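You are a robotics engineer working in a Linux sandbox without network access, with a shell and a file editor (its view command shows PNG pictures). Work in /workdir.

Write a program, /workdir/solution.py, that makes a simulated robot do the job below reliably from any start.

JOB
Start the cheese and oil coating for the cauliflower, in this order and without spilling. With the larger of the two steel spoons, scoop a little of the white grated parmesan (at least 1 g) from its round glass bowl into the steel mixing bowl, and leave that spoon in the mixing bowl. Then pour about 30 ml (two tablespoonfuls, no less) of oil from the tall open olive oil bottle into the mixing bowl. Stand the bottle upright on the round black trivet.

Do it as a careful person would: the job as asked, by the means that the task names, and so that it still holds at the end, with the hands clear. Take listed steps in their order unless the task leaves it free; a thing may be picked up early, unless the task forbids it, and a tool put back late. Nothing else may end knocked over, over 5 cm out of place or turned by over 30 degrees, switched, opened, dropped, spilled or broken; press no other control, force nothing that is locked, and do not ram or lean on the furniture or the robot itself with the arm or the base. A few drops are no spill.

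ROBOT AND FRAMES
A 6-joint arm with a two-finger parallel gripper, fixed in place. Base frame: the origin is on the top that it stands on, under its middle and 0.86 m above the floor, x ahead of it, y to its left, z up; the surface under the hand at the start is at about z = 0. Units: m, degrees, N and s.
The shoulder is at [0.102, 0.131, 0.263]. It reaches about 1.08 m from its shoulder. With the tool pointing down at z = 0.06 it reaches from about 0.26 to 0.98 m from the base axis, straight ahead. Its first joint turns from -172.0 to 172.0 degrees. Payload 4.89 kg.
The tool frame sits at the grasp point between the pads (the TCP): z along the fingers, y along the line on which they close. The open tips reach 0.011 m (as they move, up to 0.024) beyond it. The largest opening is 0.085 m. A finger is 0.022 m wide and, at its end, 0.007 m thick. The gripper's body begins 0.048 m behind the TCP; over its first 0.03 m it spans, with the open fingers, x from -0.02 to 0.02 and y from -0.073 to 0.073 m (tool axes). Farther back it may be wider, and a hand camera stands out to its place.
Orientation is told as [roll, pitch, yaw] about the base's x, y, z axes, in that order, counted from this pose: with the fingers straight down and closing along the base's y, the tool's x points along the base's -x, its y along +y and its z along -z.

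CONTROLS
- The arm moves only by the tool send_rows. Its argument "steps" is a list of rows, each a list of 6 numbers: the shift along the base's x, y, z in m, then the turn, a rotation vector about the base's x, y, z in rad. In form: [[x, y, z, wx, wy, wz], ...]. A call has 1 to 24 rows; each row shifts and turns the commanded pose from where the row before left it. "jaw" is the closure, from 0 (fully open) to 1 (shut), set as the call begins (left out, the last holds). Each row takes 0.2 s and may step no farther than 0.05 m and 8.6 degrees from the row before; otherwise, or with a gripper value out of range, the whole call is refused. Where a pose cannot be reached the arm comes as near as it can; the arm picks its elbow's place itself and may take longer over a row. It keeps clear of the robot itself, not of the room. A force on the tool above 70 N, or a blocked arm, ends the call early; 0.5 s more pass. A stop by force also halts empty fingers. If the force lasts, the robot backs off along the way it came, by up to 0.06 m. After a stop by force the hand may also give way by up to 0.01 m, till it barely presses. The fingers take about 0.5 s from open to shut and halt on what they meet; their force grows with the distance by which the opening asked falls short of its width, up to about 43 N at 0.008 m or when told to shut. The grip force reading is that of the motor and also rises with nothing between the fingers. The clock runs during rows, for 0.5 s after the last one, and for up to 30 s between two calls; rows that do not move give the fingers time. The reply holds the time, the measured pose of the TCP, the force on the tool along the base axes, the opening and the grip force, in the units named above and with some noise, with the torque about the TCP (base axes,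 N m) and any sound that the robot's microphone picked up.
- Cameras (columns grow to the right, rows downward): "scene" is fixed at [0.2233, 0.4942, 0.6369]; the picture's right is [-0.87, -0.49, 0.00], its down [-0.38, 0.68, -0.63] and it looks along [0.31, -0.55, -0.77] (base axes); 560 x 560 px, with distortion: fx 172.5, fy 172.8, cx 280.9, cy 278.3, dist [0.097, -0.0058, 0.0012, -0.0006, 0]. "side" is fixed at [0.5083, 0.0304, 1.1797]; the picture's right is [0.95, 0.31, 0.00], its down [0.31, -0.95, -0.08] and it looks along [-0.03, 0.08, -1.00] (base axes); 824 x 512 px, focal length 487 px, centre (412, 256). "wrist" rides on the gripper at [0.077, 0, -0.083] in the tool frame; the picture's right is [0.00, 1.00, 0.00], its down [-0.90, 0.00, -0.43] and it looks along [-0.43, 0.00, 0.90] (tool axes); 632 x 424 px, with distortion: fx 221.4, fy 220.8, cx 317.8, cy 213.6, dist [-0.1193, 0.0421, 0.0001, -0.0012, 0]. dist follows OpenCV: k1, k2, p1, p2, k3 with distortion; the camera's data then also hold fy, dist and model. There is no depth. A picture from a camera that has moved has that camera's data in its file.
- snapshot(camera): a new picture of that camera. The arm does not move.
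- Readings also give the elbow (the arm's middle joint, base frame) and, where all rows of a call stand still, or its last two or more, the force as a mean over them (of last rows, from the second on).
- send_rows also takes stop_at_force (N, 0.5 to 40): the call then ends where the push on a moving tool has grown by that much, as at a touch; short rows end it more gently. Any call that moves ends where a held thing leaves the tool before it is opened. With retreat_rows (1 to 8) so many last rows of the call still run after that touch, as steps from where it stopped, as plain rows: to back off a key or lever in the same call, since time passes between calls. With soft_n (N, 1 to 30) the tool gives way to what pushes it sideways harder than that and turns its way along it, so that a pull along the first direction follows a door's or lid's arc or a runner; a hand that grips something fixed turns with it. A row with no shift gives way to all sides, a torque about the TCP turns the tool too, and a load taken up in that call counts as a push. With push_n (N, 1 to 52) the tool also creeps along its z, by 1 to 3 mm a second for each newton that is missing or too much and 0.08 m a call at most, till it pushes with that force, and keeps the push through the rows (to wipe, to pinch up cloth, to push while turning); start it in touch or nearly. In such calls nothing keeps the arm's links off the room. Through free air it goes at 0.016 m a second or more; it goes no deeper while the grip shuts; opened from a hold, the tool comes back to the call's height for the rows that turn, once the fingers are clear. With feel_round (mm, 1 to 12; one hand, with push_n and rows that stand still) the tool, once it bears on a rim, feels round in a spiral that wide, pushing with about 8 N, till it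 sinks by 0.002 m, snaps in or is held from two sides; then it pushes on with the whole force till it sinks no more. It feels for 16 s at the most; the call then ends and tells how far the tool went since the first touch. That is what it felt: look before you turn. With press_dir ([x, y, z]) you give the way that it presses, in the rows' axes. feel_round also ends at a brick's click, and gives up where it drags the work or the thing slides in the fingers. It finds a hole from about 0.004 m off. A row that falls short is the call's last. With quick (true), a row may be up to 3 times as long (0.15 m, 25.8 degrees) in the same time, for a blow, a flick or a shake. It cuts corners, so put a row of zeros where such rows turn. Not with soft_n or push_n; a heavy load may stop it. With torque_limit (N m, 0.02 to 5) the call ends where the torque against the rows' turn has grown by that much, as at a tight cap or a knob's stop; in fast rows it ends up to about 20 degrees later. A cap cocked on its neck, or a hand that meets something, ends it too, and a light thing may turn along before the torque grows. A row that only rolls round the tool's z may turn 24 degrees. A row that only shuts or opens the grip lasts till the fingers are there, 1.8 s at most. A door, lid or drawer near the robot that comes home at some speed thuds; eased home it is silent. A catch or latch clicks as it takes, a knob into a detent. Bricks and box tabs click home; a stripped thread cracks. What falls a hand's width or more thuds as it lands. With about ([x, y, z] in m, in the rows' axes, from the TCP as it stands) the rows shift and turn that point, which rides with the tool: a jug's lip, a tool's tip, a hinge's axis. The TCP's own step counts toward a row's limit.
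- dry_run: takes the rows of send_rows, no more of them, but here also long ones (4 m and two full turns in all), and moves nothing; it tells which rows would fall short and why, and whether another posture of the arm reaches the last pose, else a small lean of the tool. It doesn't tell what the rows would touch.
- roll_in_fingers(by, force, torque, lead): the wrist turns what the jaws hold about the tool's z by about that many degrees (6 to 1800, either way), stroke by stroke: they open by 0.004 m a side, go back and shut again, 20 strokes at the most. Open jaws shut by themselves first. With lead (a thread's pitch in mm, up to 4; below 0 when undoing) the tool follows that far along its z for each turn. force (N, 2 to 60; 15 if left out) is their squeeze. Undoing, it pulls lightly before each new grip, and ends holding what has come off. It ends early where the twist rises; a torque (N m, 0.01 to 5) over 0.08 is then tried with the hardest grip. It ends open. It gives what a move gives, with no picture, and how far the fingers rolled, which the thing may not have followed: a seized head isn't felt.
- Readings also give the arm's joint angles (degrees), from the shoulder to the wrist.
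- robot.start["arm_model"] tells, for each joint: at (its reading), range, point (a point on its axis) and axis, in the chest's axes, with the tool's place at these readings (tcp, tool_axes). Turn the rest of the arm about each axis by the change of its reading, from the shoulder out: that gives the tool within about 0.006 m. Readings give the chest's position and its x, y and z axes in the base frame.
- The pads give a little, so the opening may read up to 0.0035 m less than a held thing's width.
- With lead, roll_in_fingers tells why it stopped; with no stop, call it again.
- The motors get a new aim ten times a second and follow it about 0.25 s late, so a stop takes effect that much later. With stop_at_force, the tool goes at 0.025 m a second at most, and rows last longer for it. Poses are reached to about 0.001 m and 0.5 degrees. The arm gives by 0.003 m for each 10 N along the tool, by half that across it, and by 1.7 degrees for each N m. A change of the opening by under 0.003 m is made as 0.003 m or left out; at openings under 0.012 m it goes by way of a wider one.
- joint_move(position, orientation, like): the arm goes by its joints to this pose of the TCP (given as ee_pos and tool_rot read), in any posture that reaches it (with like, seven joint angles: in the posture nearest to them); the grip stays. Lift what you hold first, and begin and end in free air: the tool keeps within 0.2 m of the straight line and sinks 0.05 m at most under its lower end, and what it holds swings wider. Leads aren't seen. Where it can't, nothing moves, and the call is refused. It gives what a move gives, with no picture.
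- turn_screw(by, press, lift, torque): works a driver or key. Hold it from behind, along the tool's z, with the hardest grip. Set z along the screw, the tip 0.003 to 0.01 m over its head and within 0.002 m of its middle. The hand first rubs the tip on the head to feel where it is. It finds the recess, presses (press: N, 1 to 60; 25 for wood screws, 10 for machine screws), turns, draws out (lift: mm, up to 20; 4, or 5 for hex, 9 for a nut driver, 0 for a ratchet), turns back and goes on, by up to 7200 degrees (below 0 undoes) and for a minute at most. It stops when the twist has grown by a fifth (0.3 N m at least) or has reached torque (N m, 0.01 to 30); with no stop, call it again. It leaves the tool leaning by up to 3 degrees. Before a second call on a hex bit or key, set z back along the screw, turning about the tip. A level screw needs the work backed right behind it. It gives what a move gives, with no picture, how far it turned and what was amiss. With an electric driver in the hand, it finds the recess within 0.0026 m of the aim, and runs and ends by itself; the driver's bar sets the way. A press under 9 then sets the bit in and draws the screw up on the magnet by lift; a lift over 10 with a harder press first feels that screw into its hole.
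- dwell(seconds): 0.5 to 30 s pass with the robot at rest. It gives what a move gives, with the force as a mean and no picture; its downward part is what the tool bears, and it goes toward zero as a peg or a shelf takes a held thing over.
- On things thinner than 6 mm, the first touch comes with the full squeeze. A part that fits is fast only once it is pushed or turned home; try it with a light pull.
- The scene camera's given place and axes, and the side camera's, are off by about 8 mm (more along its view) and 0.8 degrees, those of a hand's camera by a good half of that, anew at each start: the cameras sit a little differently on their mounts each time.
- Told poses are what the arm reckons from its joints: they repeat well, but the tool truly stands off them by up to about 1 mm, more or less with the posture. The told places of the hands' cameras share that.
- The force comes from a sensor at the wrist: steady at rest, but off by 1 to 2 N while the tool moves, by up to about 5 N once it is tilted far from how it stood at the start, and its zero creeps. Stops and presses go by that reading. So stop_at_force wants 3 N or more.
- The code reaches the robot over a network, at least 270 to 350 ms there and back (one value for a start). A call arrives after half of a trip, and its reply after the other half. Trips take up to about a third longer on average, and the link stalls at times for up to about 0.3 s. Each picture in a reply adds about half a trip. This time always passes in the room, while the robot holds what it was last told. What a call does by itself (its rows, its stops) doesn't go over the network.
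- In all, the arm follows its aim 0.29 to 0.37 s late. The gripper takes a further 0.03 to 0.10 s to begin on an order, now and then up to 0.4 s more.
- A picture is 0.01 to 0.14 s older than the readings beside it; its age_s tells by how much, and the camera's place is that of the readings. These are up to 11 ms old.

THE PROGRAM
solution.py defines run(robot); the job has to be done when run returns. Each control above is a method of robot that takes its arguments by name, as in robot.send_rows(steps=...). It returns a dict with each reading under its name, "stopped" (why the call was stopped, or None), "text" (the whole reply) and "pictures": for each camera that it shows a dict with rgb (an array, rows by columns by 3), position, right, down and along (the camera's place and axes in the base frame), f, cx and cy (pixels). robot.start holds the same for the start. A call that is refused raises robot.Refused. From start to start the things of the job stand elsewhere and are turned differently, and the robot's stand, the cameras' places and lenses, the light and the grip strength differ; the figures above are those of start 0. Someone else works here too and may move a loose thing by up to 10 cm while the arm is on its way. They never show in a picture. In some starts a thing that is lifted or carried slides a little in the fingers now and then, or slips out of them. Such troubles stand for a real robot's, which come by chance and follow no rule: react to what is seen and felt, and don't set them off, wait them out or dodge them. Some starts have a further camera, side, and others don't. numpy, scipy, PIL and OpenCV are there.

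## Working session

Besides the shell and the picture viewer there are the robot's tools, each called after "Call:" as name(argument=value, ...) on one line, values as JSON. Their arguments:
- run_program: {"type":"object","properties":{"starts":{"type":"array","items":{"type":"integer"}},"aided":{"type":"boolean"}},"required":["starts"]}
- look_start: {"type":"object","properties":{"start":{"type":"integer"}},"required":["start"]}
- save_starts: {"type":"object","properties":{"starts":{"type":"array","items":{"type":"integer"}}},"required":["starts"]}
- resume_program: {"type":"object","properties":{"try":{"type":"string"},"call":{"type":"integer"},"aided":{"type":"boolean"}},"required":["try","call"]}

Start 0 reads:
time: 0.0
ee_pos: [0.5128, -0.004, 0.3993]
tool_rot: [0.0, 0.0, 0.0]
force: [0.0, 0.0, 0.0]
torque: [0.0, 0.0, 0.0]
finger_gap: 0.0851
gripper_force: 0.0
joint angles: [-17.7, -7.7, 0.0, 104.0, 96.3, 90.0, -17.7]
elbow: [0.0079, 0.0238, 0.684]
chest position: [0.0, -0.0002, 0.2631]
chest axes: [[1.0, 0.0, 0.0], [0.0, 1.0, 0.0], [0.0, 0.0, 1.0]]
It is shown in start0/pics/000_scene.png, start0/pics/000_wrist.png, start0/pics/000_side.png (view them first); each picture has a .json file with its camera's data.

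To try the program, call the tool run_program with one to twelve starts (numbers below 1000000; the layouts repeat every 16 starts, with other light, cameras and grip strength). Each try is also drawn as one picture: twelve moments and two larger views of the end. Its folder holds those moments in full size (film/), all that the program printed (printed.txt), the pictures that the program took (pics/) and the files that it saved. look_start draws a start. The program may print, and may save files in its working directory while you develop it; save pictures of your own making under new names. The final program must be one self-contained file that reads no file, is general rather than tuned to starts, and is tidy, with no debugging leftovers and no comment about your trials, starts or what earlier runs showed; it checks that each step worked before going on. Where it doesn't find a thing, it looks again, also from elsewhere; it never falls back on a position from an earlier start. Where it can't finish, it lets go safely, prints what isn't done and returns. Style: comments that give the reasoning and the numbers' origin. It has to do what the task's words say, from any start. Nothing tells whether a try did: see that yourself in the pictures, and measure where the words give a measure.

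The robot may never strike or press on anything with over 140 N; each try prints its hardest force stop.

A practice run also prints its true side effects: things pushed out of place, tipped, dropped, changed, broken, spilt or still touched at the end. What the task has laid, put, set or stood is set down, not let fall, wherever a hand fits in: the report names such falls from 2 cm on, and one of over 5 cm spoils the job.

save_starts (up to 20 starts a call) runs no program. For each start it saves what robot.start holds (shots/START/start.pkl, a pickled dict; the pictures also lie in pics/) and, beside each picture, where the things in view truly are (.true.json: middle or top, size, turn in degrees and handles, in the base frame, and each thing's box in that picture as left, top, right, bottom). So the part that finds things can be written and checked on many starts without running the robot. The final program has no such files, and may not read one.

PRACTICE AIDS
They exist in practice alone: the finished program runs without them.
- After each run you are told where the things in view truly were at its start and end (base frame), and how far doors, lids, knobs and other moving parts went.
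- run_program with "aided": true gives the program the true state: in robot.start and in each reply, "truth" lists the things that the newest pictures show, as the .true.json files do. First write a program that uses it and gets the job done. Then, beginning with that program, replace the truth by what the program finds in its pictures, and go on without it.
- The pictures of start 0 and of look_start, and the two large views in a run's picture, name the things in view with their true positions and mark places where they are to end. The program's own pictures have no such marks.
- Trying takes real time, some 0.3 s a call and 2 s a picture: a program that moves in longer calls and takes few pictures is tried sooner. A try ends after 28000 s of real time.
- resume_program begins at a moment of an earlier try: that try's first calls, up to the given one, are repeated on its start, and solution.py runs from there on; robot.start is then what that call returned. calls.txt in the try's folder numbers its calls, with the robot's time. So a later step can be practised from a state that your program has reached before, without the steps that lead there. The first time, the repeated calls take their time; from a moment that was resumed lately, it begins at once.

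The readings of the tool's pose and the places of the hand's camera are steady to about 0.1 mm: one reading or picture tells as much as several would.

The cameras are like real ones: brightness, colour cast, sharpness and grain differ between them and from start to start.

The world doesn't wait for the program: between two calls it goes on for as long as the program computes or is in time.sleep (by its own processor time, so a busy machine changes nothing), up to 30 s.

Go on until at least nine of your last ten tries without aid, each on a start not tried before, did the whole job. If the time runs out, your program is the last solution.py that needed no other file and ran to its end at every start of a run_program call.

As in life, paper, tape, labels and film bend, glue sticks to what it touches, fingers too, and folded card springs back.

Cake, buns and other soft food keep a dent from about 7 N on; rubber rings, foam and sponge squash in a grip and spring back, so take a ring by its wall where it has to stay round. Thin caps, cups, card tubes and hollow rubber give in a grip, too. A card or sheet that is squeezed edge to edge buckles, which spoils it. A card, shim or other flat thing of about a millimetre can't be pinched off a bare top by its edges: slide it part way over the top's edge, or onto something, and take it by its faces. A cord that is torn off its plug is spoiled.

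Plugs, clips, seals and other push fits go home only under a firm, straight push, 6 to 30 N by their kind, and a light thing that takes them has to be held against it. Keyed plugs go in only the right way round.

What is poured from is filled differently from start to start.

```bash
cd /workdir; ls -laR . | head -50; for f in start0/pics/*.json; do echo $f; cat $f; echo; done; nproc; free -g; python3 -c "import cv2, scipy, numpy; print(cv2.__version__, scipy.__version__, numpy.__version__)"; pip list 2>/dev/null
```

```text
.:
total 16
drwxr-xr-x  4 agent agent 4096 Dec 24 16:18 .
drwxr-xr-x 22 root  root  4096 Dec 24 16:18 ..
drwxr-xr-x  2 agent agent 4096 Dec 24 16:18 pics
drwxr-xr-x  3 agent agent 4096 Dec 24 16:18 start0

./pics:
total 8
drwxr-xr-x 2 agent agent 4096 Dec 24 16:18 .
drwxr-xr-x 4 agent agent 4096 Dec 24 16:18 ..

./start0:
total 12
drwxr-xr-x 3 agent agent 4096 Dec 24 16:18 .
drwxr-xr-x 4 agent agent 4096 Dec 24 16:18 ..
drwxr-xr-x 2 agent agent 4096 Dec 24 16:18 pics

./start0/pics:
total 1444
drwxr-xr-x 2 agent agent   4096 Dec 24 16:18 .
drwxr-xr-x 3 agent agent   4096 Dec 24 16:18 ..
-rw-r--r-- 1 agent agent    277 Jan  1  1970 000_scene.json
-rw-r--r-- 1 agent agent 497395 Jan  1  1970 000_scene.png
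-rw-r--r-- 1 agent agent    197 Jan  1  1970 000_side.json
-rw-r--r-- 1 agent agent 571931 Jan  1  1970 000_side.png
-rw-r--r-- 1 agent agent    274 Jan  1  1970 000_wrist.json
-rw-r--r-- 1 agent agent 381352 Jan  1  1970 000_wrist.png
start0/pics/000_scene.json
{"position": [0.2233, 0.4942, 0.6369], "right": [-0.8726, -0.4885, 0.0], "down": [-0.3783, 0.6757, -0.6327], "along": [0.3091, -0.5521, -0.7744], "f": 172.5, "cx": 280.9, "cy": 278.3, "fy": 172.8, "dist": [0.097, -0.0058, 0.0012, -0.0006, 0], "model": "radial", "age_s": 0.095}
start0/pics/000_side.json
{"position": [0.5083, 0.0304, 1.1797], "right": [0.9517, 0.3069, 0.0], "down": [0.3059, -0.9486, -0.0816], "along": [-0.0251, 0.0777, -0.9967], "f": 486.9, "cx": 412.0, "cy": 256.0, "age_s": 0.125}
start0/pics/000_wrist.json
{"position": [0.4364, -0.0045, 0.4818], "right": [-0.0012, 1.0, 0.0006], "down": [0.9026, 0.0009, 0.4305], "along": [0.4305, 0.001, -0.9026], "f": 221.4, "cx": 317.8, "cy": 213.6, "fy": 220.8, "dist": [-0.1193, 0.0421, 0.0001, -0.0012, 0], "model": "radial", "age_s": 0.089}
2
               total        used        free      shared  buff/cache   available
Mem:               3           0           3           0           0           3
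Swap:              0           0           0
4.12.0 1.16.1 2.3.5
```

View /workdir/start0/pics/000_scene.png

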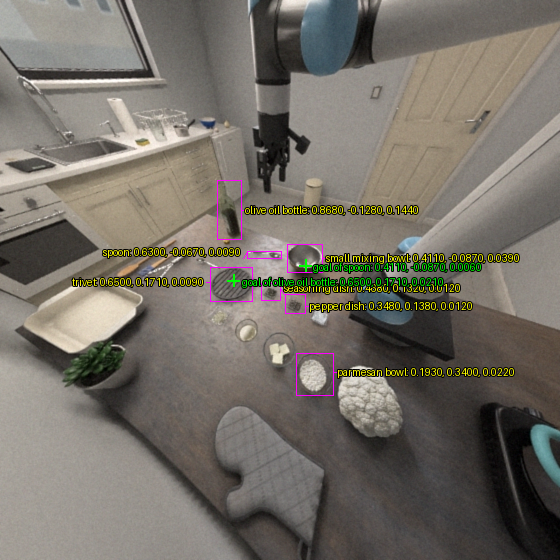

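View /workdir/start0/pics/000_wrist.png

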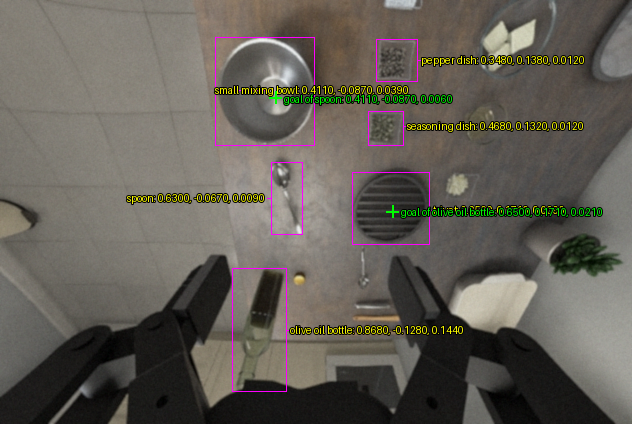

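View /workdir/start0/pics/000_side.png

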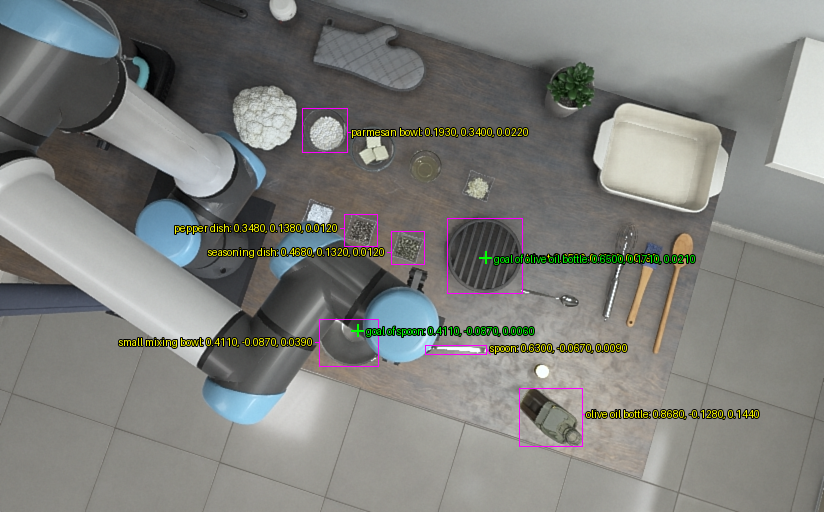

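Call:
save_starts(starts=[0,1,2,3,4,5,6,7,8,9,10,11,12,13,14,15])

```text
shots/0: start.pkl, pics/000_scene.true.json, pics/000_wrist.true.json, pics/000_side.true.json
shots/1: start.pkl, pics/000_scene.true.json, pics/000_wrist.true.json, pics/000_side.true.json
shots/2: start.pkl, pics/000_scene.true.json, pics/000_wrist.true.json, pics/000_side.true.json
shots/3: start.pkl, pics/000_scene.true.json, pics/000_wrist.true.json, pics/000_side.true.json
shots/4: start.pkl, pics/000_scene.true.json, pics/000_wrist.true.json, pics/000_side.true.json
shots/5: start.pkl, pics/000_scene.true.json, pics/000_wrist.true.json, pics/000_side.true.json
shots/6: start.pkl, pics/000_scene.true.json, pics/000_wrist.true.json, pics/000_side.true.json
shots/7: start.pkl, pics/000_scene.true.json, pics/000_wrist.true.json, pics/000_side.true.json
shots/8: start.pkl, pics/000_scene.true.json, pics/000_wrist.true.json, pics/000_side.true.json
shots/9: start.pkl, pics/000_scene.true.json, pics/000_wrist.true.json, pics/000_side.true.json
shots/10: start.pkl, pics/000_scene.true.json, pics/000_wrist.true.json, pics/000_side.true.json
shots/11: start.pkl, pics/000_scene.true.json, pics/000_wrist.true.json, pics/000_side.true.json
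shots/12: start.pkl, pics/000_scene.true.json, pics/000_wrist.true.json, pics/000_side.true.json
shots/13: start.pkl, pics/000_scene.true.json, pics/000_wrist.true.json, pics/000_side.true.json
shots/14: start.pkl, pics/000_scene.true.json, pics/000_wrist.true.json, pics/000_side.true.json
shots/15: start.pkl, pics/000_scene.true.json, pics/000_wrist.true.json, pics/000_side.true.json
```

```bash
cd /workdir; ls -la shots/0 shots/0/pics; cat shots/0/pics/000_scene.true.json; echo; cat shots/0/pics/000_side.true.json; echo; python3 -c "
import pickle
d=pickle.load(open('shots/0/start.pkl','rb'))
for k,v in d.items():
    if k=='pictures':
        for c,p in v.items(): print(c,{a:(b if a!='rgb' else b.shape) for a,b in p.items()})
    else: print(k,v)
"
```

```text
shots/0:
total 2956
drwxr-xr-x  3 agent agent    4096 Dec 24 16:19 .
drwxr-xr-x 18 agent agent    4096 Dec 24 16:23 ..
drwxr-xr-x  2 agent agent    4096 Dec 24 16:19 pics
-rw-r--r--  1 agent agent 3013616 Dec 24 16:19 start.pkl

shots/0/pics:
total 1476
drwxr-xr-x 2 agent agent   4096 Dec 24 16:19 .
drwxr-xr-x 3 agent agent   4096 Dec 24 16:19 ..
-rw-r--r-- 1 agent agent    277 Jan  1  1970 000_scene.json
-rw-r--r-- 1 agent agent 510788 Jan  1  1970 000_scene.png
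-rw-r--r-- 1 agent agent   1256 Jan  1  1970 000_scene.true.json
-rw-r--r-- 1 agent agent    197 Jan  1  1970 000_side.json
-rw-r--r-- 1 agent agent 576390 Jan  1  1970 000_side.png
-rw-r--r-- 1 agent agent   1256 Jan  1  1970 000_side.true.json
-rw-r--r-- 1 agent agent    274 Jan  1  1970 000_wrist.json
-rw-r--r-- 1 agent agent 388156 Jan  1  1970 000_wrist.png
-rw-r--r-- 1 agent agent   1224 Jan  1  1970 000_wrist.true.json
{"time_s": 0.0, "things": [{"name": "spoon", "centre": [0.63, -0.067, 0.009], "size": [0.189, 0.039, 0.018], "yaw": -167.0, "tilt": 0, "foot_top_z": [0.0, 0.018], "handles": [[0.656, -0.061, 0.008]], "box": [247, 251, 281, 258]}, {"name": "parmesan bowl", "centre": [0.193, 0.34, 0.022], "size": [0.106, 0.106, 0.044], "yaw": 0.0, "tilt": 0, "foot_top_z": [0.0, 0.044], "box": [296, 353, 333, 395]}, {"name": "small mixing bowl", "centre": [0.411, -0.087, 0.039], "size": [0.161, 0.159, 0.078], "yaw": -88.0, "tilt": 0, "foot_top_z": [0.0, 0.078], "box": [287, 244, 322, 272]}, {"name": "olive oil bottle", "centre": [0.868, -0.128, 0.144], "size": [0.062, 0.062, 0.288], "yaw": -15.0, "tilt": 0, "foot_top_z": [0.0, 0.288], "box": [217, 180, 241, 239]}, {"name": "trivet", "centre": [0.65, 0.171, 0.009], "size": [0.18, 0.18, 0.018], "yaw": -89.0, "tilt": 0, "foot_top_z": [0.0, 0.018], "box": [210, 267, 252, 301]}, {"name": "seasoning dish", "centre": [0.468, 0.132, 0.012], "size": [0.06, 0.06, 0.025], "yaw": -1.0, "tilt": 0, "foot_top_z": [0.0, 0.025], "box": [261, 283, 280, 300]}, {"name": "pepper dish", "centre": [0.348, 0.138, 0.012], "size": [0.06, 0.06, 0.025], "yaw": 0.0, "tilt": 0, "foot_top_z": [0.0, 0.025], "box": [285, 294, 305, 313]}]}
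{"time_s": 0.0, "things": [{"name": "spoon", "centre": [0.63, -0.067, 0.009], "size": [0.189, 0.039, 0.018], "yaw": -167.0, "tilt": 0, "foot_top_z": [0.0, 0.018], "handles": [[0.656, -0.061, 0.008]], "box": [425, 345, 486, 354]}, {"name": "parmesan bowl", "centre": [0.193, 0.34, 0.022], "size": [0.106, 0.106, 0.044], "yaw": 0.0, "tilt": 0, "foot_top_z": [0.0, 0.044], "box": [302, 108, 347, 152]}, {"name": "small mixing bowl", "centre": [0.411, -0.087, 0.039], "size": [0.161, 0.159, 0.078], "yaw": -88.0, "tilt": 0, "foot_top_z": [0.0, 0.078], "box": [319, 319, 378, 366]}, {"name": "olive oil bottle", "centre": [0.868, -0.128, 0.144], "size": [0.062, 0.062, 0.288], "yaw": -15.0, "tilt": 0, "foot_top_z": [0.0, 0.288], "box": [519, 388, 582, 446]}, {"name": "trivet", "centre": [0.65, 0.171, 0.009], "size": [0.18, 0.18, 0.018], "yaw": -89.0, "tilt": 0, "foot_top_z": [0.0, 0.018], "box": [447, 218, 522, 293]}, {"name": "seasoning dish", "centre": [0.468, 0.132, 0.012], "size": [0.06, 0.06, 0.025], "yaw": -1.0, "tilt": 0, "foot_top_z": [0.0, 0.025], "box": [391, 231, 424, 264]}, {"name": "pepper dish", "centre": [0.348, 0.138, 0.012], "size": [0.06, 0.06, 0.025], "yaw": 0.0, "tilt": 0, "foot_top_z": [0.0, 0.025], "box": [344, 214, 377, 246]}]}
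stopped None
text time: 0.0
ee_pos: [0.5128, -0.004, 0.3993]
tool_rot: [0.0, 0.0, 0.0]
force: [0.0, 0.0, 0.0]
torque: [0.0, 0.0, 0.0]
finger_gap: 0.0851
gripper_force: 0.0
joint angles: [-17.7, -7.7, 0.0, 104.0, 96.3, 90.0, -17.7]
elbow: [0.0079, 0.0238, 0.684]
chest position: [0.0, -0.0002, 0.2631]
chest axes: [[1.0, 0.0, 0.0], [0.0, 1.0, 0.0], [0.0, 0.0, 1.0]]
time 0.0
ee_pos [0.5128, -0.004, 0.3993]
tool_rot [0.0, 0.0, 0.0]
force [0.0, 0.0, 0.0]
torque [0.0, 0.0, 0.0]
finger_gap 0.0851
gripper_force 0.0
joint angles [-17.7, -7.7, 0.0, 104.0, 96.3, 90.0, -17.7]
elbow [0.0079, 0.0238, 0.684]
chest position [0.0, -0.0002, 0.2631]
chest axes [[1.0, 0.0, 0.0], [0.0, 1.0, 0.0], [0.0, 0.0, 1.0]]
scene {'position': array([0.2233, 0.4942, 0.6369]), 'right': array([-0.8726, -0.4885,  0.    ]), 'down': array([-0.3783,  0.6757, -0.6327]), 'along': array([ 0.3091, -0.5521, -0.7744]), 'f': 172.5, 'cx': 280.9, 'cy': 278.3, 'fy': 172.8, 'dist': array([ 0.097 , -0.0058,  0.0012, -0.0006,  0.    ]), 'model': 'radial', 'age_s': 0.095, 'rgb': (560, 560, 3)}
wrist {'position': array([ 0.4364, -0.0045,  0.4818]), 'right': array([-1.2e-03,  1.0e+00,  6.0e-04]), 'down': array([9.026e-01, 9.000e-04, 4.305e-01]), 'along': array([ 0.4305,  0.001 , -0.9026]), 'f': 221.4, 'cx': 317.8, 'cy': 213.6, 'fy': 220.8, 'dist': array([-1.193e-01,  4.210e-02,  1.000e-04, -1.200e-03,  0.000e+00]), 'model': 'radial', 'age_s': 0.089, 'rgb': (424, 632, 3)}
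side {'position': array([0.5083, 0.0304, 1.1797]), 'right': array([0.9517, 0.3069, 0.    ]), 'down': array([ 0.3059, -0.9486, -0.0816]), 'along': array([-0.0251,  0.0777, -0.9967]), 'f': 486.9, 'cx': 412.0, 'cy': 256.0, 'age_s': 0.125, 'rgb': (512, 824, 3)}
arm_model {'at': [-17.73, -7.74, 0.0, 104.02, 96.31, 90.0, -17.75], 'range': [[-170.0, 170.0], [-95.0, 112.0], [0.0, 0.0], [2.0, 164.0], [-66.0, 273.0], [-170.0, 170.0], [-175.0, 175.0]], 'point': [[0.06, 0.0, 0.0], [0.102, 0.1314, 0.0], [0.102, 0.1314, 0.0], [0.0076, 0.0241, 0.4212], [0.3787, -0.0946, 0.3783], [0.4174, 0.0264, 0.3783], [0.5127, -0.0041, 0.2784]], 'axis': [[0.0, 0.0, 1.0], [0.3046, 0.9525, 0.0], [0.0, 0.0, 0.0], [0.3046, 0.9525, 0.0], [-0.3046, -0.9525, 0.0], [-0.9525, 0.3046, -0.0006], [0.0005, -0.0002, -1.0]], 'slides': [False, False, False, False, False, False, False], 'tcp': [0.5128, -0.0041, 0.1363], 'tool_axes': [[-1.0, -0.0002, -0.0005], [-0.0002, 1.0, -0.0002], [0.0005, -0.0002, -1.0]]}
```

```bash
cd /workdir; cat > dump.py <<'E'
import pickle,json,glob,sys
for s in range(16):
    d=pickle.load(open(f'shots/{s}/start.pkl','rb'))
    print('==',s,d['ee_pos'],d['tool_rot'],d['joint angles'],list(d['pictures']), 'chest',d['chest position'])
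    for c,p in d['pictures'].items(): print('   ',c,p['position'].round(3),p['along'].round(2),p['f'],p['rgb'].shape,p.get('dist'))
    th={}
    for f in glob.glob(f'shots/{s}/pics/*.true.json'):
        for t in json.load(open(f))['things']: th[t['name']]=t
    for n in sorted(th):
        t=th[n]; print('      ',n,t['centre'],t['size'],t['yaw'],t.get('handles',''))
E
python3 dump.py
python3 -c "
import cv2,numpy as np
for cam,sc in (('side',0.6),('wrist',0.78),('scene',0.85)):
  ims=[cv2.imread(f'shots/{s}/pics/000_{cam}.png') for s in range(16)]
  ims=[cv2.resize(i,None,fx=sc,fy=sc,interpolation=cv2.INTER_AREA) for i in ims]
  h=max(i.shape[0] for i in ims);w=max(i.shape[1] for i in ims)
  ims=[cv2.copyMakeBorder(i,0,h-i.shape[0],0,w-i.shape[1],0) for i in ims]
  cv2.imwrite(f'pics/all_{cam}.png',np.vstack([np.hstack(ims[i*4:i*4+4]) for i in range(4)]))
"
```

```text
== 0 [0.5128, -0.004, 0.3993] [0.0, 0.0, 0.0] [-17.7, -7.7, 0.0, 104.0, 96.3, 90.0, -17.7] ['scene', 'wrist', 'side'] chest [0.0, -0.0002, 0.2631]
    scene [0.223 0.494 0.637] [ 0.31 -0.55 -0.77] 172.5 (560, 560, 3) [ 0.097  -0.0058  0.0012 -0.0006  0.    ]
    wrist [ 0.436 -0.004  0.482] [ 0.43  0.   -0.9 ] 221.4 (424, 632, 3) [-1.193e-01  4.210e-02  1.000e-04 -1.200e-03  0.000e+00]
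    side [0.508 0.03  1.18 ] [-0.03  0.08 -1.  ] 486.9 (512, 824, 3) None
       olive oil bottle [0.868, -0.128, 0.144] [0.062, 0.062, 0.288] -15.0 
       parmesan bowl [0.193, 0.34, 0.022] [0.106, 0.106, 0.044] 0.0 
       pepper dish [0.348, 0.138, 0.012] [0.06, 0.06, 0.025] 0.0 
       seasoning dish [0.468, 0.132, 0.012] [0.06, 0.06, 0.025] -1.0 
       small mixing bowl [0.411, -0.087, 0.039] [0.161, 0.159, 0.078] -88.0 
       spoon [0.63, -0.067, 0.009] [0.189, 0.039, 0.018] -167.0 [[0.656, -0.061, 0.008]]
       trivet [0.65, 0.171, 0.009] [0.18, 0.18, 0.018] -89.0 
== 1 [0.4378, -0.2942, 0.4112] [0.0, 0.1, 0.0] [-54.1, -4.1, 0.0, 99.1, 94.9, 90.0, -54.1] ['scene', 'wrist', 'side'] chest [-0.0, -0.0002, 0.263]
    scene [ 0.056 -0.498  0.796] [ 0.54  0.2  -0.82] 231.7 (560, 560, 3) [ 0.097  -0.0058  0.0012 -0.0006  0.    ]
    wrist [ 0.361 -0.294  0.494] [ 0.43 -0.   -0.9 ] 221.4 (424, 632, 3) [-1.193e-01  4.210e-02  1.000e-04 -1.200e-03  0.000e+00]
    side [0.49  0.077 1.15 ] [-0.11 -0.29 -0.95] 496.4 (512, 824, 3) None
       olive oil bottle [0.658, -0.671, 0.144] [0.062, 0.062, 0.288] -125.0 
       parmesan bowl [0.377, 0.103, 0.022] [0.106, 0.106, 0.044] -45.0 
       pepper dish [0.344, -0.149, 0.012] [0.06, 0.06, 0.025] -45.0 
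       seasoning dish [0.424, -0.238, 0.012] [0.06, 0.06, 0.025] -46.0 
       small mixing bowl [0.21, -0.305, 0.039] [0.161, 0.159, 0.078] -33.0 
       spoon [0.375, -0.484, 0.009] [0.189, 0.039, 0.018] -54.0 [[0.36, -0.463, 0.008]]
       trivet [0.532, -0.329, 0.009] [0.18, 0.18, 0.018] -46.0 
== 2 [0.3158, -0.4789, 0.3517] [-0.1, 0.0, 0.0] [-76.2, 6.0, 0.0, 97.5, 103.7, 90.0, -76.2] ['scene', 'wrist', 'side'] chest [0.0, -0.0001, 0.2629]
    scene [ 0.4   -0.499  0.634] [ 0.02  0.07 -1.  ] 158.8 (560, 560, 3) [ 0.097  -0.0058  0.0012 -0.0006  0.    ]
    wrist [ 0.239 -0.478  0.434] [ 0.43 -0.   -0.9 ] 221.4 (424, 632, 3) [-1.193e-01  4.210e-02  1.000e-04 -1.200e-03  0.000e+00]
    side [ 0.78  -0.226  1.113] [-0.26 -0.13 -0.96] 598.8 (512, 824, 3) None
       olive oil bottle [0.781, -0.69, 0.144] [0.062, 0.062, 0.288] 121.0 
       parmesan bowl [0.624, -0.003, 0.022] [0.106, 0.106, 0.044] -45.0 
       small mixing bowl [0.457, -0.372, 0.039] [0.161, 0.159, 0.078] 106.0 
       spoon [0.544, -0.626, 0.009] [0.189, 0.039, 0.018] -9.0 [[0.518, -0.621, 0.008]]
       trivet [0.779, -0.429, 0.009] [0.18, 0.18, 0.018] 46.0 
== 3 [0.4149, -0.1496, 0.3313] [0.0, 0.0, 0.0] [-43.2, -16.2, 0.0, 120.7, 104.5, 90.0, -43.2] ['scene', 'wrist', 'side'] chest [0.0001, -0.0002, 0.263]
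    scene [ 0.224 -0.641  0.642] [ 0.39  0.86 -0.33] 259.7 (560, 560, 3) [ 0.097  -0.0058  0.0012 -0.0006  0.    ]
    wrist [ 0.338 -0.149  0.414] [ 0.43 -0.   -0.9 ] 221.4 (424, 632, 3) [-1.193e-01  4.210e-02  1.000e-04 -1.200e-03  0.000e+00]
    side [1.013 0.031 1.061] [-0.34  0.04 -0.94] 426.8 (512, 824, 3) None
       olive oil bottle [1.06, 0.032, 0.144] [0.062, 0.062, 0.288] 116.0 
       parmesan bowl [0.493, 0.39, 0.022] [0.106, 0.106, 0.044] 0.0 
       small mixing bowl [0.658, -0.027, 0.039] [0.161, 0.159, 0.078] -74.0 
       spoon [0.908, -0.067, 0.009] [0.189, 0.039, 0.018] -124.0 [[0.923, -0.045, 0.008]]
       trivet [0.916, 0.211, 0.009] [0.18, 0.18, 0.018] -99.0 
== 4 [0.5031, 0.1756, 0.3467] [0.0, 0.1, 0.0] [5.3, -2.9, 0.0, 107.5, 104.5, 90.0, 5.3] ['scene', 'wrist', 'side'] chest [0.0001, -0.0001, 0.2629]
    scene [ 0.401 -0.492  0.638] [ 0.13  0.73 -0.67] 226.3 (560, 560, 3) [ 0.097  -0.0058  0.0012 -0.0006  0.    ]
    wrist [0.427 0.175 0.429] [ 0.43 -0.   -0.9 ] 221.4 (424, 632, 3) [-1.193e-01  4.210e-02  1.000e-04 -1.200e-03  0.000e+00]
    side [ 0.501 -0.006  1.172] [-0.13  0.07 -0.99] 389.2 (512, 824, 3) None
       butter bowl [0.319, 0.33, 0.021] [0.108, 0.108, 0.043] 0.0 Traceback (most recent call last):
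  File "/workdir/dump.py", line 10, in <module>
    t=th[n]; print('      ',n,t['centre'],t['size'],t['yaw'],t.get('handles',''))
                                          ~^^^^^^^^
KeyError: 'size'
```

```bash
cd /workdir; sed -i "s/t\['size'\],t\['yaw'\]/t.get('size'),t.get('yaw')/; s/t\['centre'\]/t.get('centre',t)/" dump.py; python3 dump.py | sed -n '36,400p' | sed 's/\[ 0.097.*//; s/\[-1.193.*//'
```

```text
       olive oil bottle [1.06, 0.032, 0.144] [0.062, 0.062, 0.288] 116.0 
       parmesan bowl [0.493, 0.39, 0.022] [0.106, 0.106, 0.044] 0.0 
       small mixing bowl [0.658, -0.027, 0.039] [0.161, 0.159, 0.078] -74.0 
       spoon [0.908, -0.067, 0.009] [0.189, 0.039, 0.018] -124.0 [[0.923, -0.045, 0.008]]
       trivet [0.916, 0.211, 0.009] [0.18, 0.18, 0.018] -99.0 
== 4 [0.5031, 0.1756, 0.3467] [0.0, 0.1, 0.0] [5.3, -2.9, 0.0, 107.5, 104.5, 90.0, 5.3] ['scene', 'wrist', 'side'] chest [0.0001, -0.0001, 0.2629]
    scene [ 0.401 -0.492  0.638] [ 0.13  0.73 -0.67] 226.3 (560, 560, 3) 
    wrist [0.427 0.175 0.429] [ 0.43 -0.   -0.9 ] 221.4 (424, 632, 3) 
    side [ 0.501 -0.006  1.172] [-0.13  0.07 -0.99] 389.2 (512, 824, 3) None
       butter bowl [0.319, 0.33, 0.021] [0.108, 0.108, 0.043] 0.0 
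       butter pat [0.311, 0.354, 0.022] None None 
       garlic dish [0.587, 0.326, 0.012] [0.06, 0.06, 0.025] -3.0 
       glass oil cup [0.451, 0.328, 0.022] [0.08, 0.08, 0.044] 0.0 
       olive oil bottle [0.847, 0.051, 0.144] [0.062, 0.062, 0.288] -124.0 
       parmesan bowl [0.193, 0.34, 0.022] [0.106, 0.106, 0.044] 0.0 
       pepper dish [0.348, 0.138, 0.012] [0.06, 0.06, 0.025] 0.0 
       salt dish [0.24, 0.14, 0.012] [0.06, 0.06, 0.025] -1.0 
       seasoning dish [0.468, 0.132, 0.012] [0.06, 0.06, 0.025] -1.0 
       small mixing bowl [0.368, -0.121, 0.039] [0.161, 0.159, 0.078] 150.0 
       spoon [0.585, -0.069, 0.009] [0.189, 0.039, 0.018] 131.0 [[0.602, -0.089, 0.008]]
       trivet [0.66, 0.19, 0.009] [0.18, 0.18, 0.018] 0.0 
== 5 [0.6021, 0.0386, 0.3593] [0.0, 0.0, 0.0] [-10.2, 5.9, 0.0, 96.5, 102.4, 90.0, -10.2] ['scene', 'wrist', 'side'] chest [-0.0001, -0.0001, 0.2632]
    scene [ 0.402 -0.492  0.639] [ 0.2   0.78 -0.59] 229.4 (560, 560, 3) 
    wrist [0.525 0.039 0.442] [ 0.43 -0.   -0.9 ] 221.4 (424, 632, 3) 
    side [0.332 0.327 1.135] [ 0.09 -0.19 -0.98] 528.1 (512, 824, 3) None
       lid [0.86, -0.05, 0.01] [0.033, 0.033, 0.02] 0.0 
       olive oil bottle [0.853, 0.034, 0.144] [0.062, 0.062, 0.288] 14.0 
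       parmesan bowl [0.193, 0.34, 0.022] [0.106, 0.106, 0.044] 0.0 
       pepper dish [0.348, 0.138, 0.012] [0.06, 0.06, 0.025] 0.0 
       seasoning dish [0.468, 0.132, 0.012] [0.06, 0.06, 0.025] -1.0 
       small mixing bowl [0.384, -0.039, 0.039] [0.161, 0.159, 0.078] 8.0 
       spoon [0.684, -0.072, 0.009] [0.189, 0.039, 0.018] -80.0 [[0.679, -0.046, 0.008]]
       teaspoon [0.83, 0.125, 0.007] [0.14, 0.029, 0.014] 4.0 [[0.811, 0.124, 0.007]]
       trivet [0.66, 0.19, 0.009] [0.18, 0.18, 0.018] 0.0 
== 6 [0.4457, 0.3303, 0.3639] [0.0, 0.0, 0.0] [25.3, 0.9, 0.0, 101.2, 102.1, 90.0, 25.2] ['scene', 'wrist', 'side'] chest [-0.0001, -0.0, 0.2628]
    scene [ 0.404 -0.643  0.638] [ 0.35  0.63 -0.69] 183.1 (560, 560, 3) 
    wrist [0.369 0.331 0.447] [ 0.43  0.   -0.9 ] 221.4 (424, 632, 3) 
    side [ 0.077 -0.039  1.098] [ 0.35  0.19 -0.92] 494.5 (512, 824, 3) None
       butter bowl [0.319, 0.33, 0.021] [0.108, 0.108, 0.043] 0.0 
       butter pat [0.307, 0.319, 0.011] None None 
       garlic dish [0.587, 0.326, 0.012] [0.06, 0.06, 0.025] -3.0 
       glass oil cup [0.451, 0.328, 0.022] [0.08, 0.08, 0.044] 0.0 
       olive oil bottle [0.845, 0.032, 0.144] [0.062, 0.062, 0.288] -105.0 
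       parmesan bowl [0.193, 0.34, 0.022] [0.106, 0.106, 0.044] 0.0 
       pepper dish [0.348, 0.138, 0.012] [0.06, 0.06, 0.025] 0.0 
       seasoning dish [0.468, 0.132, 0.012] [0.06, 0.06, 0.025] -1.0 
       small mixing bowl [0.383, -0.104, 0.039] [0.161, 0.159, 0.078] -71.0 
       spoon [0.597, -0.006, 0.009] [0.189, 0.039, 0.018] -119.0 [[0.61, 0.017, 0.008]]
       trivet [0.66, 0.19, 0.009] [0.18, 0.18, 0.018] 0.0 
== 7 [0.3383, -0.4493, 0.3937] [0.0, 0.0, 0.0] [-72.9, 3.0, 0.0, 94.5, 97.6, 90.0, -72.9] ['scene', 'wrist', 'side'] chest [-0.0, -0.0001, 0.2632]
    scene [ 0.402 -0.645  0.636] [ 0.22  0.51 -0.83] 211.0 (560, 560, 3) 
    wrist [ 0.262 -0.449  0.477] [ 0.43 -0.   -0.9 ] 221.4 (424, 632, 3) 
    side [ 0.806 -0.75   1.41 ] [-0.16  0.29 -0.94] 595.3 (512, 824, 3) None
       olive oil bottle [0.79, -0.723, 0.144] [0.062, 0.062, 0.288] 108.0 
       parmesan bowl [0.66, -0.038, 0.022] [0.106, 0.106, 0.044] -45.0 
       small mixing bowl [0.448, -0.487, 0.039] [0.161, 0.159, 0.078] 83.0 
       spoon [0.7, -0.605, 0.009] [0.189, 0.039, 0.018] -97.0 [[0.704, -0.579, 0.008]]
       trivet [0.884, -0.473, 0.009] [0.18, 0.18, 0.018] -45.0 
== 8 [0.5946, 0.0657, 0.3574] [0.0, 0.0, 0.0] [-7.4, 5.3, 0.0, 97.5, 102.8, 90.0, -7.4] ['scene', 'wrist', 'side'] chest [0.0, -0.0001, 0.2632]
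    scene [ 0.402 -0.494  0.797] [ 0.24  0.59 -0.77] 248.9 (560, 560, 3) 
    wrist [0.518 0.066 0.44 ] [ 0.43 -0.   -0.9 ] 221.4 (424, 632, 3) 
    side [0.638 0.288 1.094] [ 0.02 -0.2  -0.98] 676.9 (512, 824, 3) None
       olive oil bottle [1.035, -0.063, 0.144] [0.062, 0.062, 0.288] -114.0 
       parmesan bowl [0.495, 0.321, 0.022] [0.106, 0.106, 0.044] 180.0 
       pepper dish [0.648, 0.188, 0.012] [0.06, 0.06, 0.025] 0.0 
       salt dish [0.54, 0.19, 0.012] [0.06, 0.06, 0.025] -1.0 
       seasoning dish [0.768, 0.182, 0.012] [0.06, 0.06, 0.025] -1.0 
       small mixing bowl [0.664, -0.049, 0.039] [0.161, 0.159, 0.078] 127.0 
       spoon [0.885, -0.063, 0.009] [0.189, 0.039, 0.018] 45.0 [[0.866, -0.082, 0.008]]
       trivet [0.948, 0.185, 0.009] [0.18, 0.18, 0.018] -179.0 
== 9 [0.4986, -0.3535, 0.3626] [0.0, 0.0, 0.0] [-52.6, 8.6, 0.0, 93.0, 101.6, 90.0, -52.6] ['scene', 'wrist', 'side'] chest [-0.0001, 0.0001, 0.2629]
    scene [ 0.226 -0.646  0.798] [ 0.59  0.4  -0.7 ] 182.6 (560, 560, 3) 
    wrist [ 0.422 -0.354  0.445] [ 0.43  0.   -0.9 ] 221.4 (424, 632, 3) 
    side [ 0.355 -0.358  1.107] [ 0.34  0.06 -0.94] 599.2 (512, 824, 3) None
       olive oil bottle [0.729, -0.735, 0.144] [0.062, 0.062, 0.288] -122.0 
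       parmesan bowl [0.624, -0.003, 0.022] [0.106, 0.106, 0.044] -45.0 
       pepper dish [0.591, -0.255, 0.012] [0.06, 0.06, 0.025] -45.0 
       salt dish [0.517, -0.177, 0.012] [0.06, 0.06, 0.025] -46.0 
       seasoning dish [0.672, -0.344, 0.012] [0.06, 0.06, 0.025] -46.0 
       small mixing bowl [0.468, -0.371, 0.039] [0.161, 0.159, 0.078] 25.0 
       spoon [0.648, -0.491, 0.009] [0.189, 0.039, 0.018] -65.0 [[0.637, -0.468, 0.008]]
       trivet [0.849, -0.438, 0.009] [0.18, 0.18, 0.018] -45.0 
== 10 [0.5321, -0.0697, 0.338] [0.0, -0.1, 0.1] [-24.8, -2.6, 0.0, 108.6, 106.0, 90.0, -24.8] ['scene', 'wrist', 'side'] chest [-0.0, 0.0, 0.2629]
    scene [ 0.225 -0.498  0.796] [ 0.44  0.16 -0.88] 217.6 (560, 560, 3) 
    wrist [ 0.455 -0.07   0.42 ] [ 0.43  0.   -0.9 ] 221.4 (424, 632, 3) 
    side [ 0.564 -0.714  1.452] [-0.14  0.32 -0.94] 540.2 (512, 824, 3) None
       butter bowl [0.459, 0.008, 0.021] [0.108, 0.108, 0.043] -45.0 
       butter pat [0.442, 0.008, 0.011] None None 
       garlic dish [0.645, -0.184, 0.012] [0.06, 0.06, 0.025] -47.0 
       glass oil cup [0.551, -0.086, 0.022] [0.08, 0.08, 0.044] -45.0 
       olive oil bottle [0.637, -0.677, 0.144] [0.062, 0.062, 0.288] 61.0 
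       oven glove [0.573, 0.235, 0.014] [0.272, 0.152, 0.028] -43.0 
       parmesan bowl [0.377, 0.103, 0.022] [0.106, 0.106, 0.044] -45.0 
       pepper dish [0.344, -0.149, 0.012] [0.06, 0.06, 0.025] -45.0 
       salt dish [0.269, -0.071, 0.012] [0.06, 0.06, 0.025] -46.0 
       seasoning dish [0.424, -0.238, 0.012] [0.06, 0.06, 0.025] -46.0 
       small mixing bowl [0.216, -0.286, 0.039] [0.161, 0.159, 0.078] 167.0 
       spoon [0.451, -0.52, 0.009] [0.189, 0.039, 0.018] 20.0 [[0.427, -0.529, 0.008]]
       trivet [0.601, -0.332, 0.009] [0.18, 0.18, 0.018] -45.0 
== 11 [0.5562, -0.1694, 0.3887] [0.0, 0.0, 0.1] [-33.7, 2.6, 0.0, 95.7, 98.3, 90.0, -33.8] ['scene', 'wrist', 'side'] chest [0.0, 0.0001, 0.2628]
    scene [ 0.226 -0.647  0.797] [ 0.6   0.29 -0.74] 266.0 (560, 560, 3) 
    wrist [ 0.48  -0.169  0.471] [ 0.43  0.   -0.9 ] 221.4 (424, 632, 3) 
    side [ 0.716 -0.744  1.429] [-0.06  0.24 -0.97] 659.0 (512, 824, 3) None
       butter bowl [0.742, -0.133, 0.021] [0.108, 0.108, 0.043] -45.0 
       butter pat [0.755, -0.143, 0.016] None None 
       cauliflower [0.545, 0.057, 0.052] [0.148, 0.155, 0.105] -45.0 
       olive oil bottle [0.727, -0.789, 0.144] [0.062, 0.062, 0.288] -28.0 
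       parmesan bowl [0.66, -0.038, 0.022] [0.106, 0.106, 0.044] -45.0 
       pepper dish [0.627, -0.29, 0.012] [0.06, 0.06, 0.025] -45.0 
       salt dish [0.552, -0.212, 0.012] [0.06, 0.06, 0.025] -46.0 
       small mixing bowl [0.51, -0.398, 0.039] [0.161, 0.159, 0.078] 73.0 
       spoon [0.639, -0.529, 0.009] [0.189, 0.039, 0.018] -123.0 [[0.654, -0.506, 0.008]]
       trivet [0.884, -0.473, 0.009] [0.18, 0.18, 0.018] -45.0 
== 12 [0.5105, 0.0923, 0.3477] [0.0, 0.0, 0.0] [-5.4, -5.4, 0.0, 109.6, 104.2, 90.0, -5.3] ['scene', 'wrist', 'side'] chest [-0.0001, -0.0001, 0.2631]
    scene [0.225 0.496 0.637] [ 0.44 -0.41 -0.8 ] 193.9 (560, 560, 3) 
    wrist [0.434 0.092 0.429] [ 0.43  0.   -0.9 ] 221.4 (424, 632, 3) 
    side [0.29  0.387 1.119] [ 0.16 -0.2  -0.97] 448.9 (512, 824, 3) None
       butter bowl [0.319, 0.33, 0.021] [0.108, 0.108, 0.043] 0.0 
       butter pat [0.335, 0.332, 0.016] None None 
       garlic dish [0.587, 0.326, 0.012] [0.06, 0.06, 0.025] -3.0 
       glass oil cup [0.451, 0.328, 0.022] [0.08, 0.08, 0.044] 0.0 
       olive oil bottle [0.852, 0.194, 0.144] [0.062, 0.062, 0.288] -104.0 
       parmesan bowl [0.188, 0.353, 0.022] [0.106, 0.106, 0.044] 1.0 
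       pepper dish [0.348, 0.138, 0.012] [0.06, 0.06, 0.025] 0.0 
       salt dish [0.24, 0.14, 0.012] [0.06, 0.06, 0.025] -1.0 
       seasoning dish [0.468, 0.132, 0.012] [0.06, 0.06, 0.025] -1.0 
       small mixing bowl [0.391, -0.103, 0.039] [0.161, 0.159, 0.078] 122.0 
       spoon [0.68, 0.001, 0.009] [0.189, 0.039, 0.018] -23.0 [[0.656, 0.011, 0.008]]
       trivet [0.66, 0.19, 0.009] [0.18, 0.18, 0.018] 0.0 
== 13 [0.3321, -0.464, 0.4013] [0.0, 0.0, 0.1] [-74.1, 4.2, 0.0, 92.2, 96.4, 90.0, -74.1] ['scene', 'wrist', 'side'] chest [0.0001, 0.0, 0.2629]
    scene [ 0.057 -0.646  0.638] [ 0.63  0.36 -0.69] 185.3 (560, 560, 3) 
    wrist [ 0.255 -0.464  0.484] [ 0.43  0.   -0.9 ] 221.4 (424, 632, 3) 
    side [ 0.699 -0.37   1.081] [-0.29  0.12 -0.95] 415.1 (512, 824, 3) None
       olive oil bottle [0.751, -0.423, 0.144] [0.062, 0.062, 0.288] -43.0 
       parmesan bowl [0.386, 0.109, 0.022] [0.106, 0.106, 0.044] -42.0 
       small mixing bowl [0.208, -0.311, 0.039] [0.161, 0.159, 0.078] 166.0 
       spoon [0.357, -0.52, 0.009] [0.189, 0.039, 0.018] -136.0 [[0.376, -0.502, 0.008]]
       trivet [0.521, -0.364, 0.009] [0.18, 0.18, 0.018] 49.0 
== 14 [0.1621, -0.4301, 0.3774] [0.0, 0.0, 0.0] [-94.3, -8.9, 0.0, 108.2, 99.3, 90.0, -94.3] ['scene', 'wrist', 'side'] chest [-0.0, -0.0001, 0.2629]
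    scene [ 0.224 -0.643  0.638] [ 0.4   0.67 -0.62] 166.1 (560, 560, 3) 
    wrist [ 0.086 -0.43   0.46 ] [ 0.43 -0.   -0.9 ] 221.4 (424, 632, 3) 
    side [ 0.703 -0.811  1.422] [-0.12  0.29 -0.95] 593.6 (512, 824, 3) None
       olive oil bottle [0.719, -0.798, 0.144] [0.062, 0.062, 0.288] 115.0 
       parmesan bowl [0.695, -0.073, 0.022] [0.106, 0.106, 0.044] -45.0 
       small mixing bowl [0.458, -0.516, 0.039] [0.161, 0.159, 0.078] -142.0 
       spoon [0.687, -0.581, 0.009] [0.189, 0.039, 0.018] 139.0 [[0.707, -0.599, 0.008]]
       trivet [0.919, -0.509, 0.009] [0.18, 0.18, 0.018] -45.0 
== 15 [0.4401, 0.1694, 0.3329] [0.1, 0.1, 0.1] [5.2, -11.4, 0.0, 116.8, 105.4, 89.9, 5.1] ['scene', 'wrist', 'side'] chest [0.0, -0.0002, 0.263]
    scene [ 0.222 -0.641  0.64 ] [ 0.24  0.86 -0.45] 248.9 (560, 560, 3) 
    wrist [0.363 0.17  0.416] [ 0.43  0.   -0.9 ] 221.4 (424, 632, 3) 
    side [0.865 0.113 1.432] [-0.31  0.01 -0.95] 570.4 (512, 824, 3) None
       butter bowl [0.319, 0.33, 0.021] [0.108, 0.108, 0.043] 0.0 
       butter pat [0.311, 0.354, 0.022] None None 
       garlic dish [0.587, 0.326, 0.012] [0.06, 0.06, 0.025] -3.0 
       glass oil cup [0.451, 0.328, 0.022] [0.08, 0.08, 0.044] 0.0 
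       olive oil bottle [0.863, 0.039, 0.144] [0.062, 0.062, 0.288] 17.0 
       parmesan bowl [0.193, 0.34, 0.022] [0.106, 0.106, 0.044] 0.0 
       pepper dish [0.348, 0.138, 0.012] [0.06, 0.06, 0.025] 0.0 
       salt dish [0.24, 0.14, 0.012] [0.06, 0.06, 0.025] -1.0 
       seasoning dish [0.468, 0.132, 0.012] [0.06, 0.06, 0.025] -1.0 
       small mixing bowl [0.386, -0.054, 0.039] [0.161, 0.159, 0.078] -1.0 
       spoon [0.603, 0.026, 0.009] [0.189, 0.039, 0.018] 27.0 [[0.58, 0.014, 0.008]]
       trivet [0.66, 0.19, 0.009] [0.18, 0.18, 0.018] 0.0 
```

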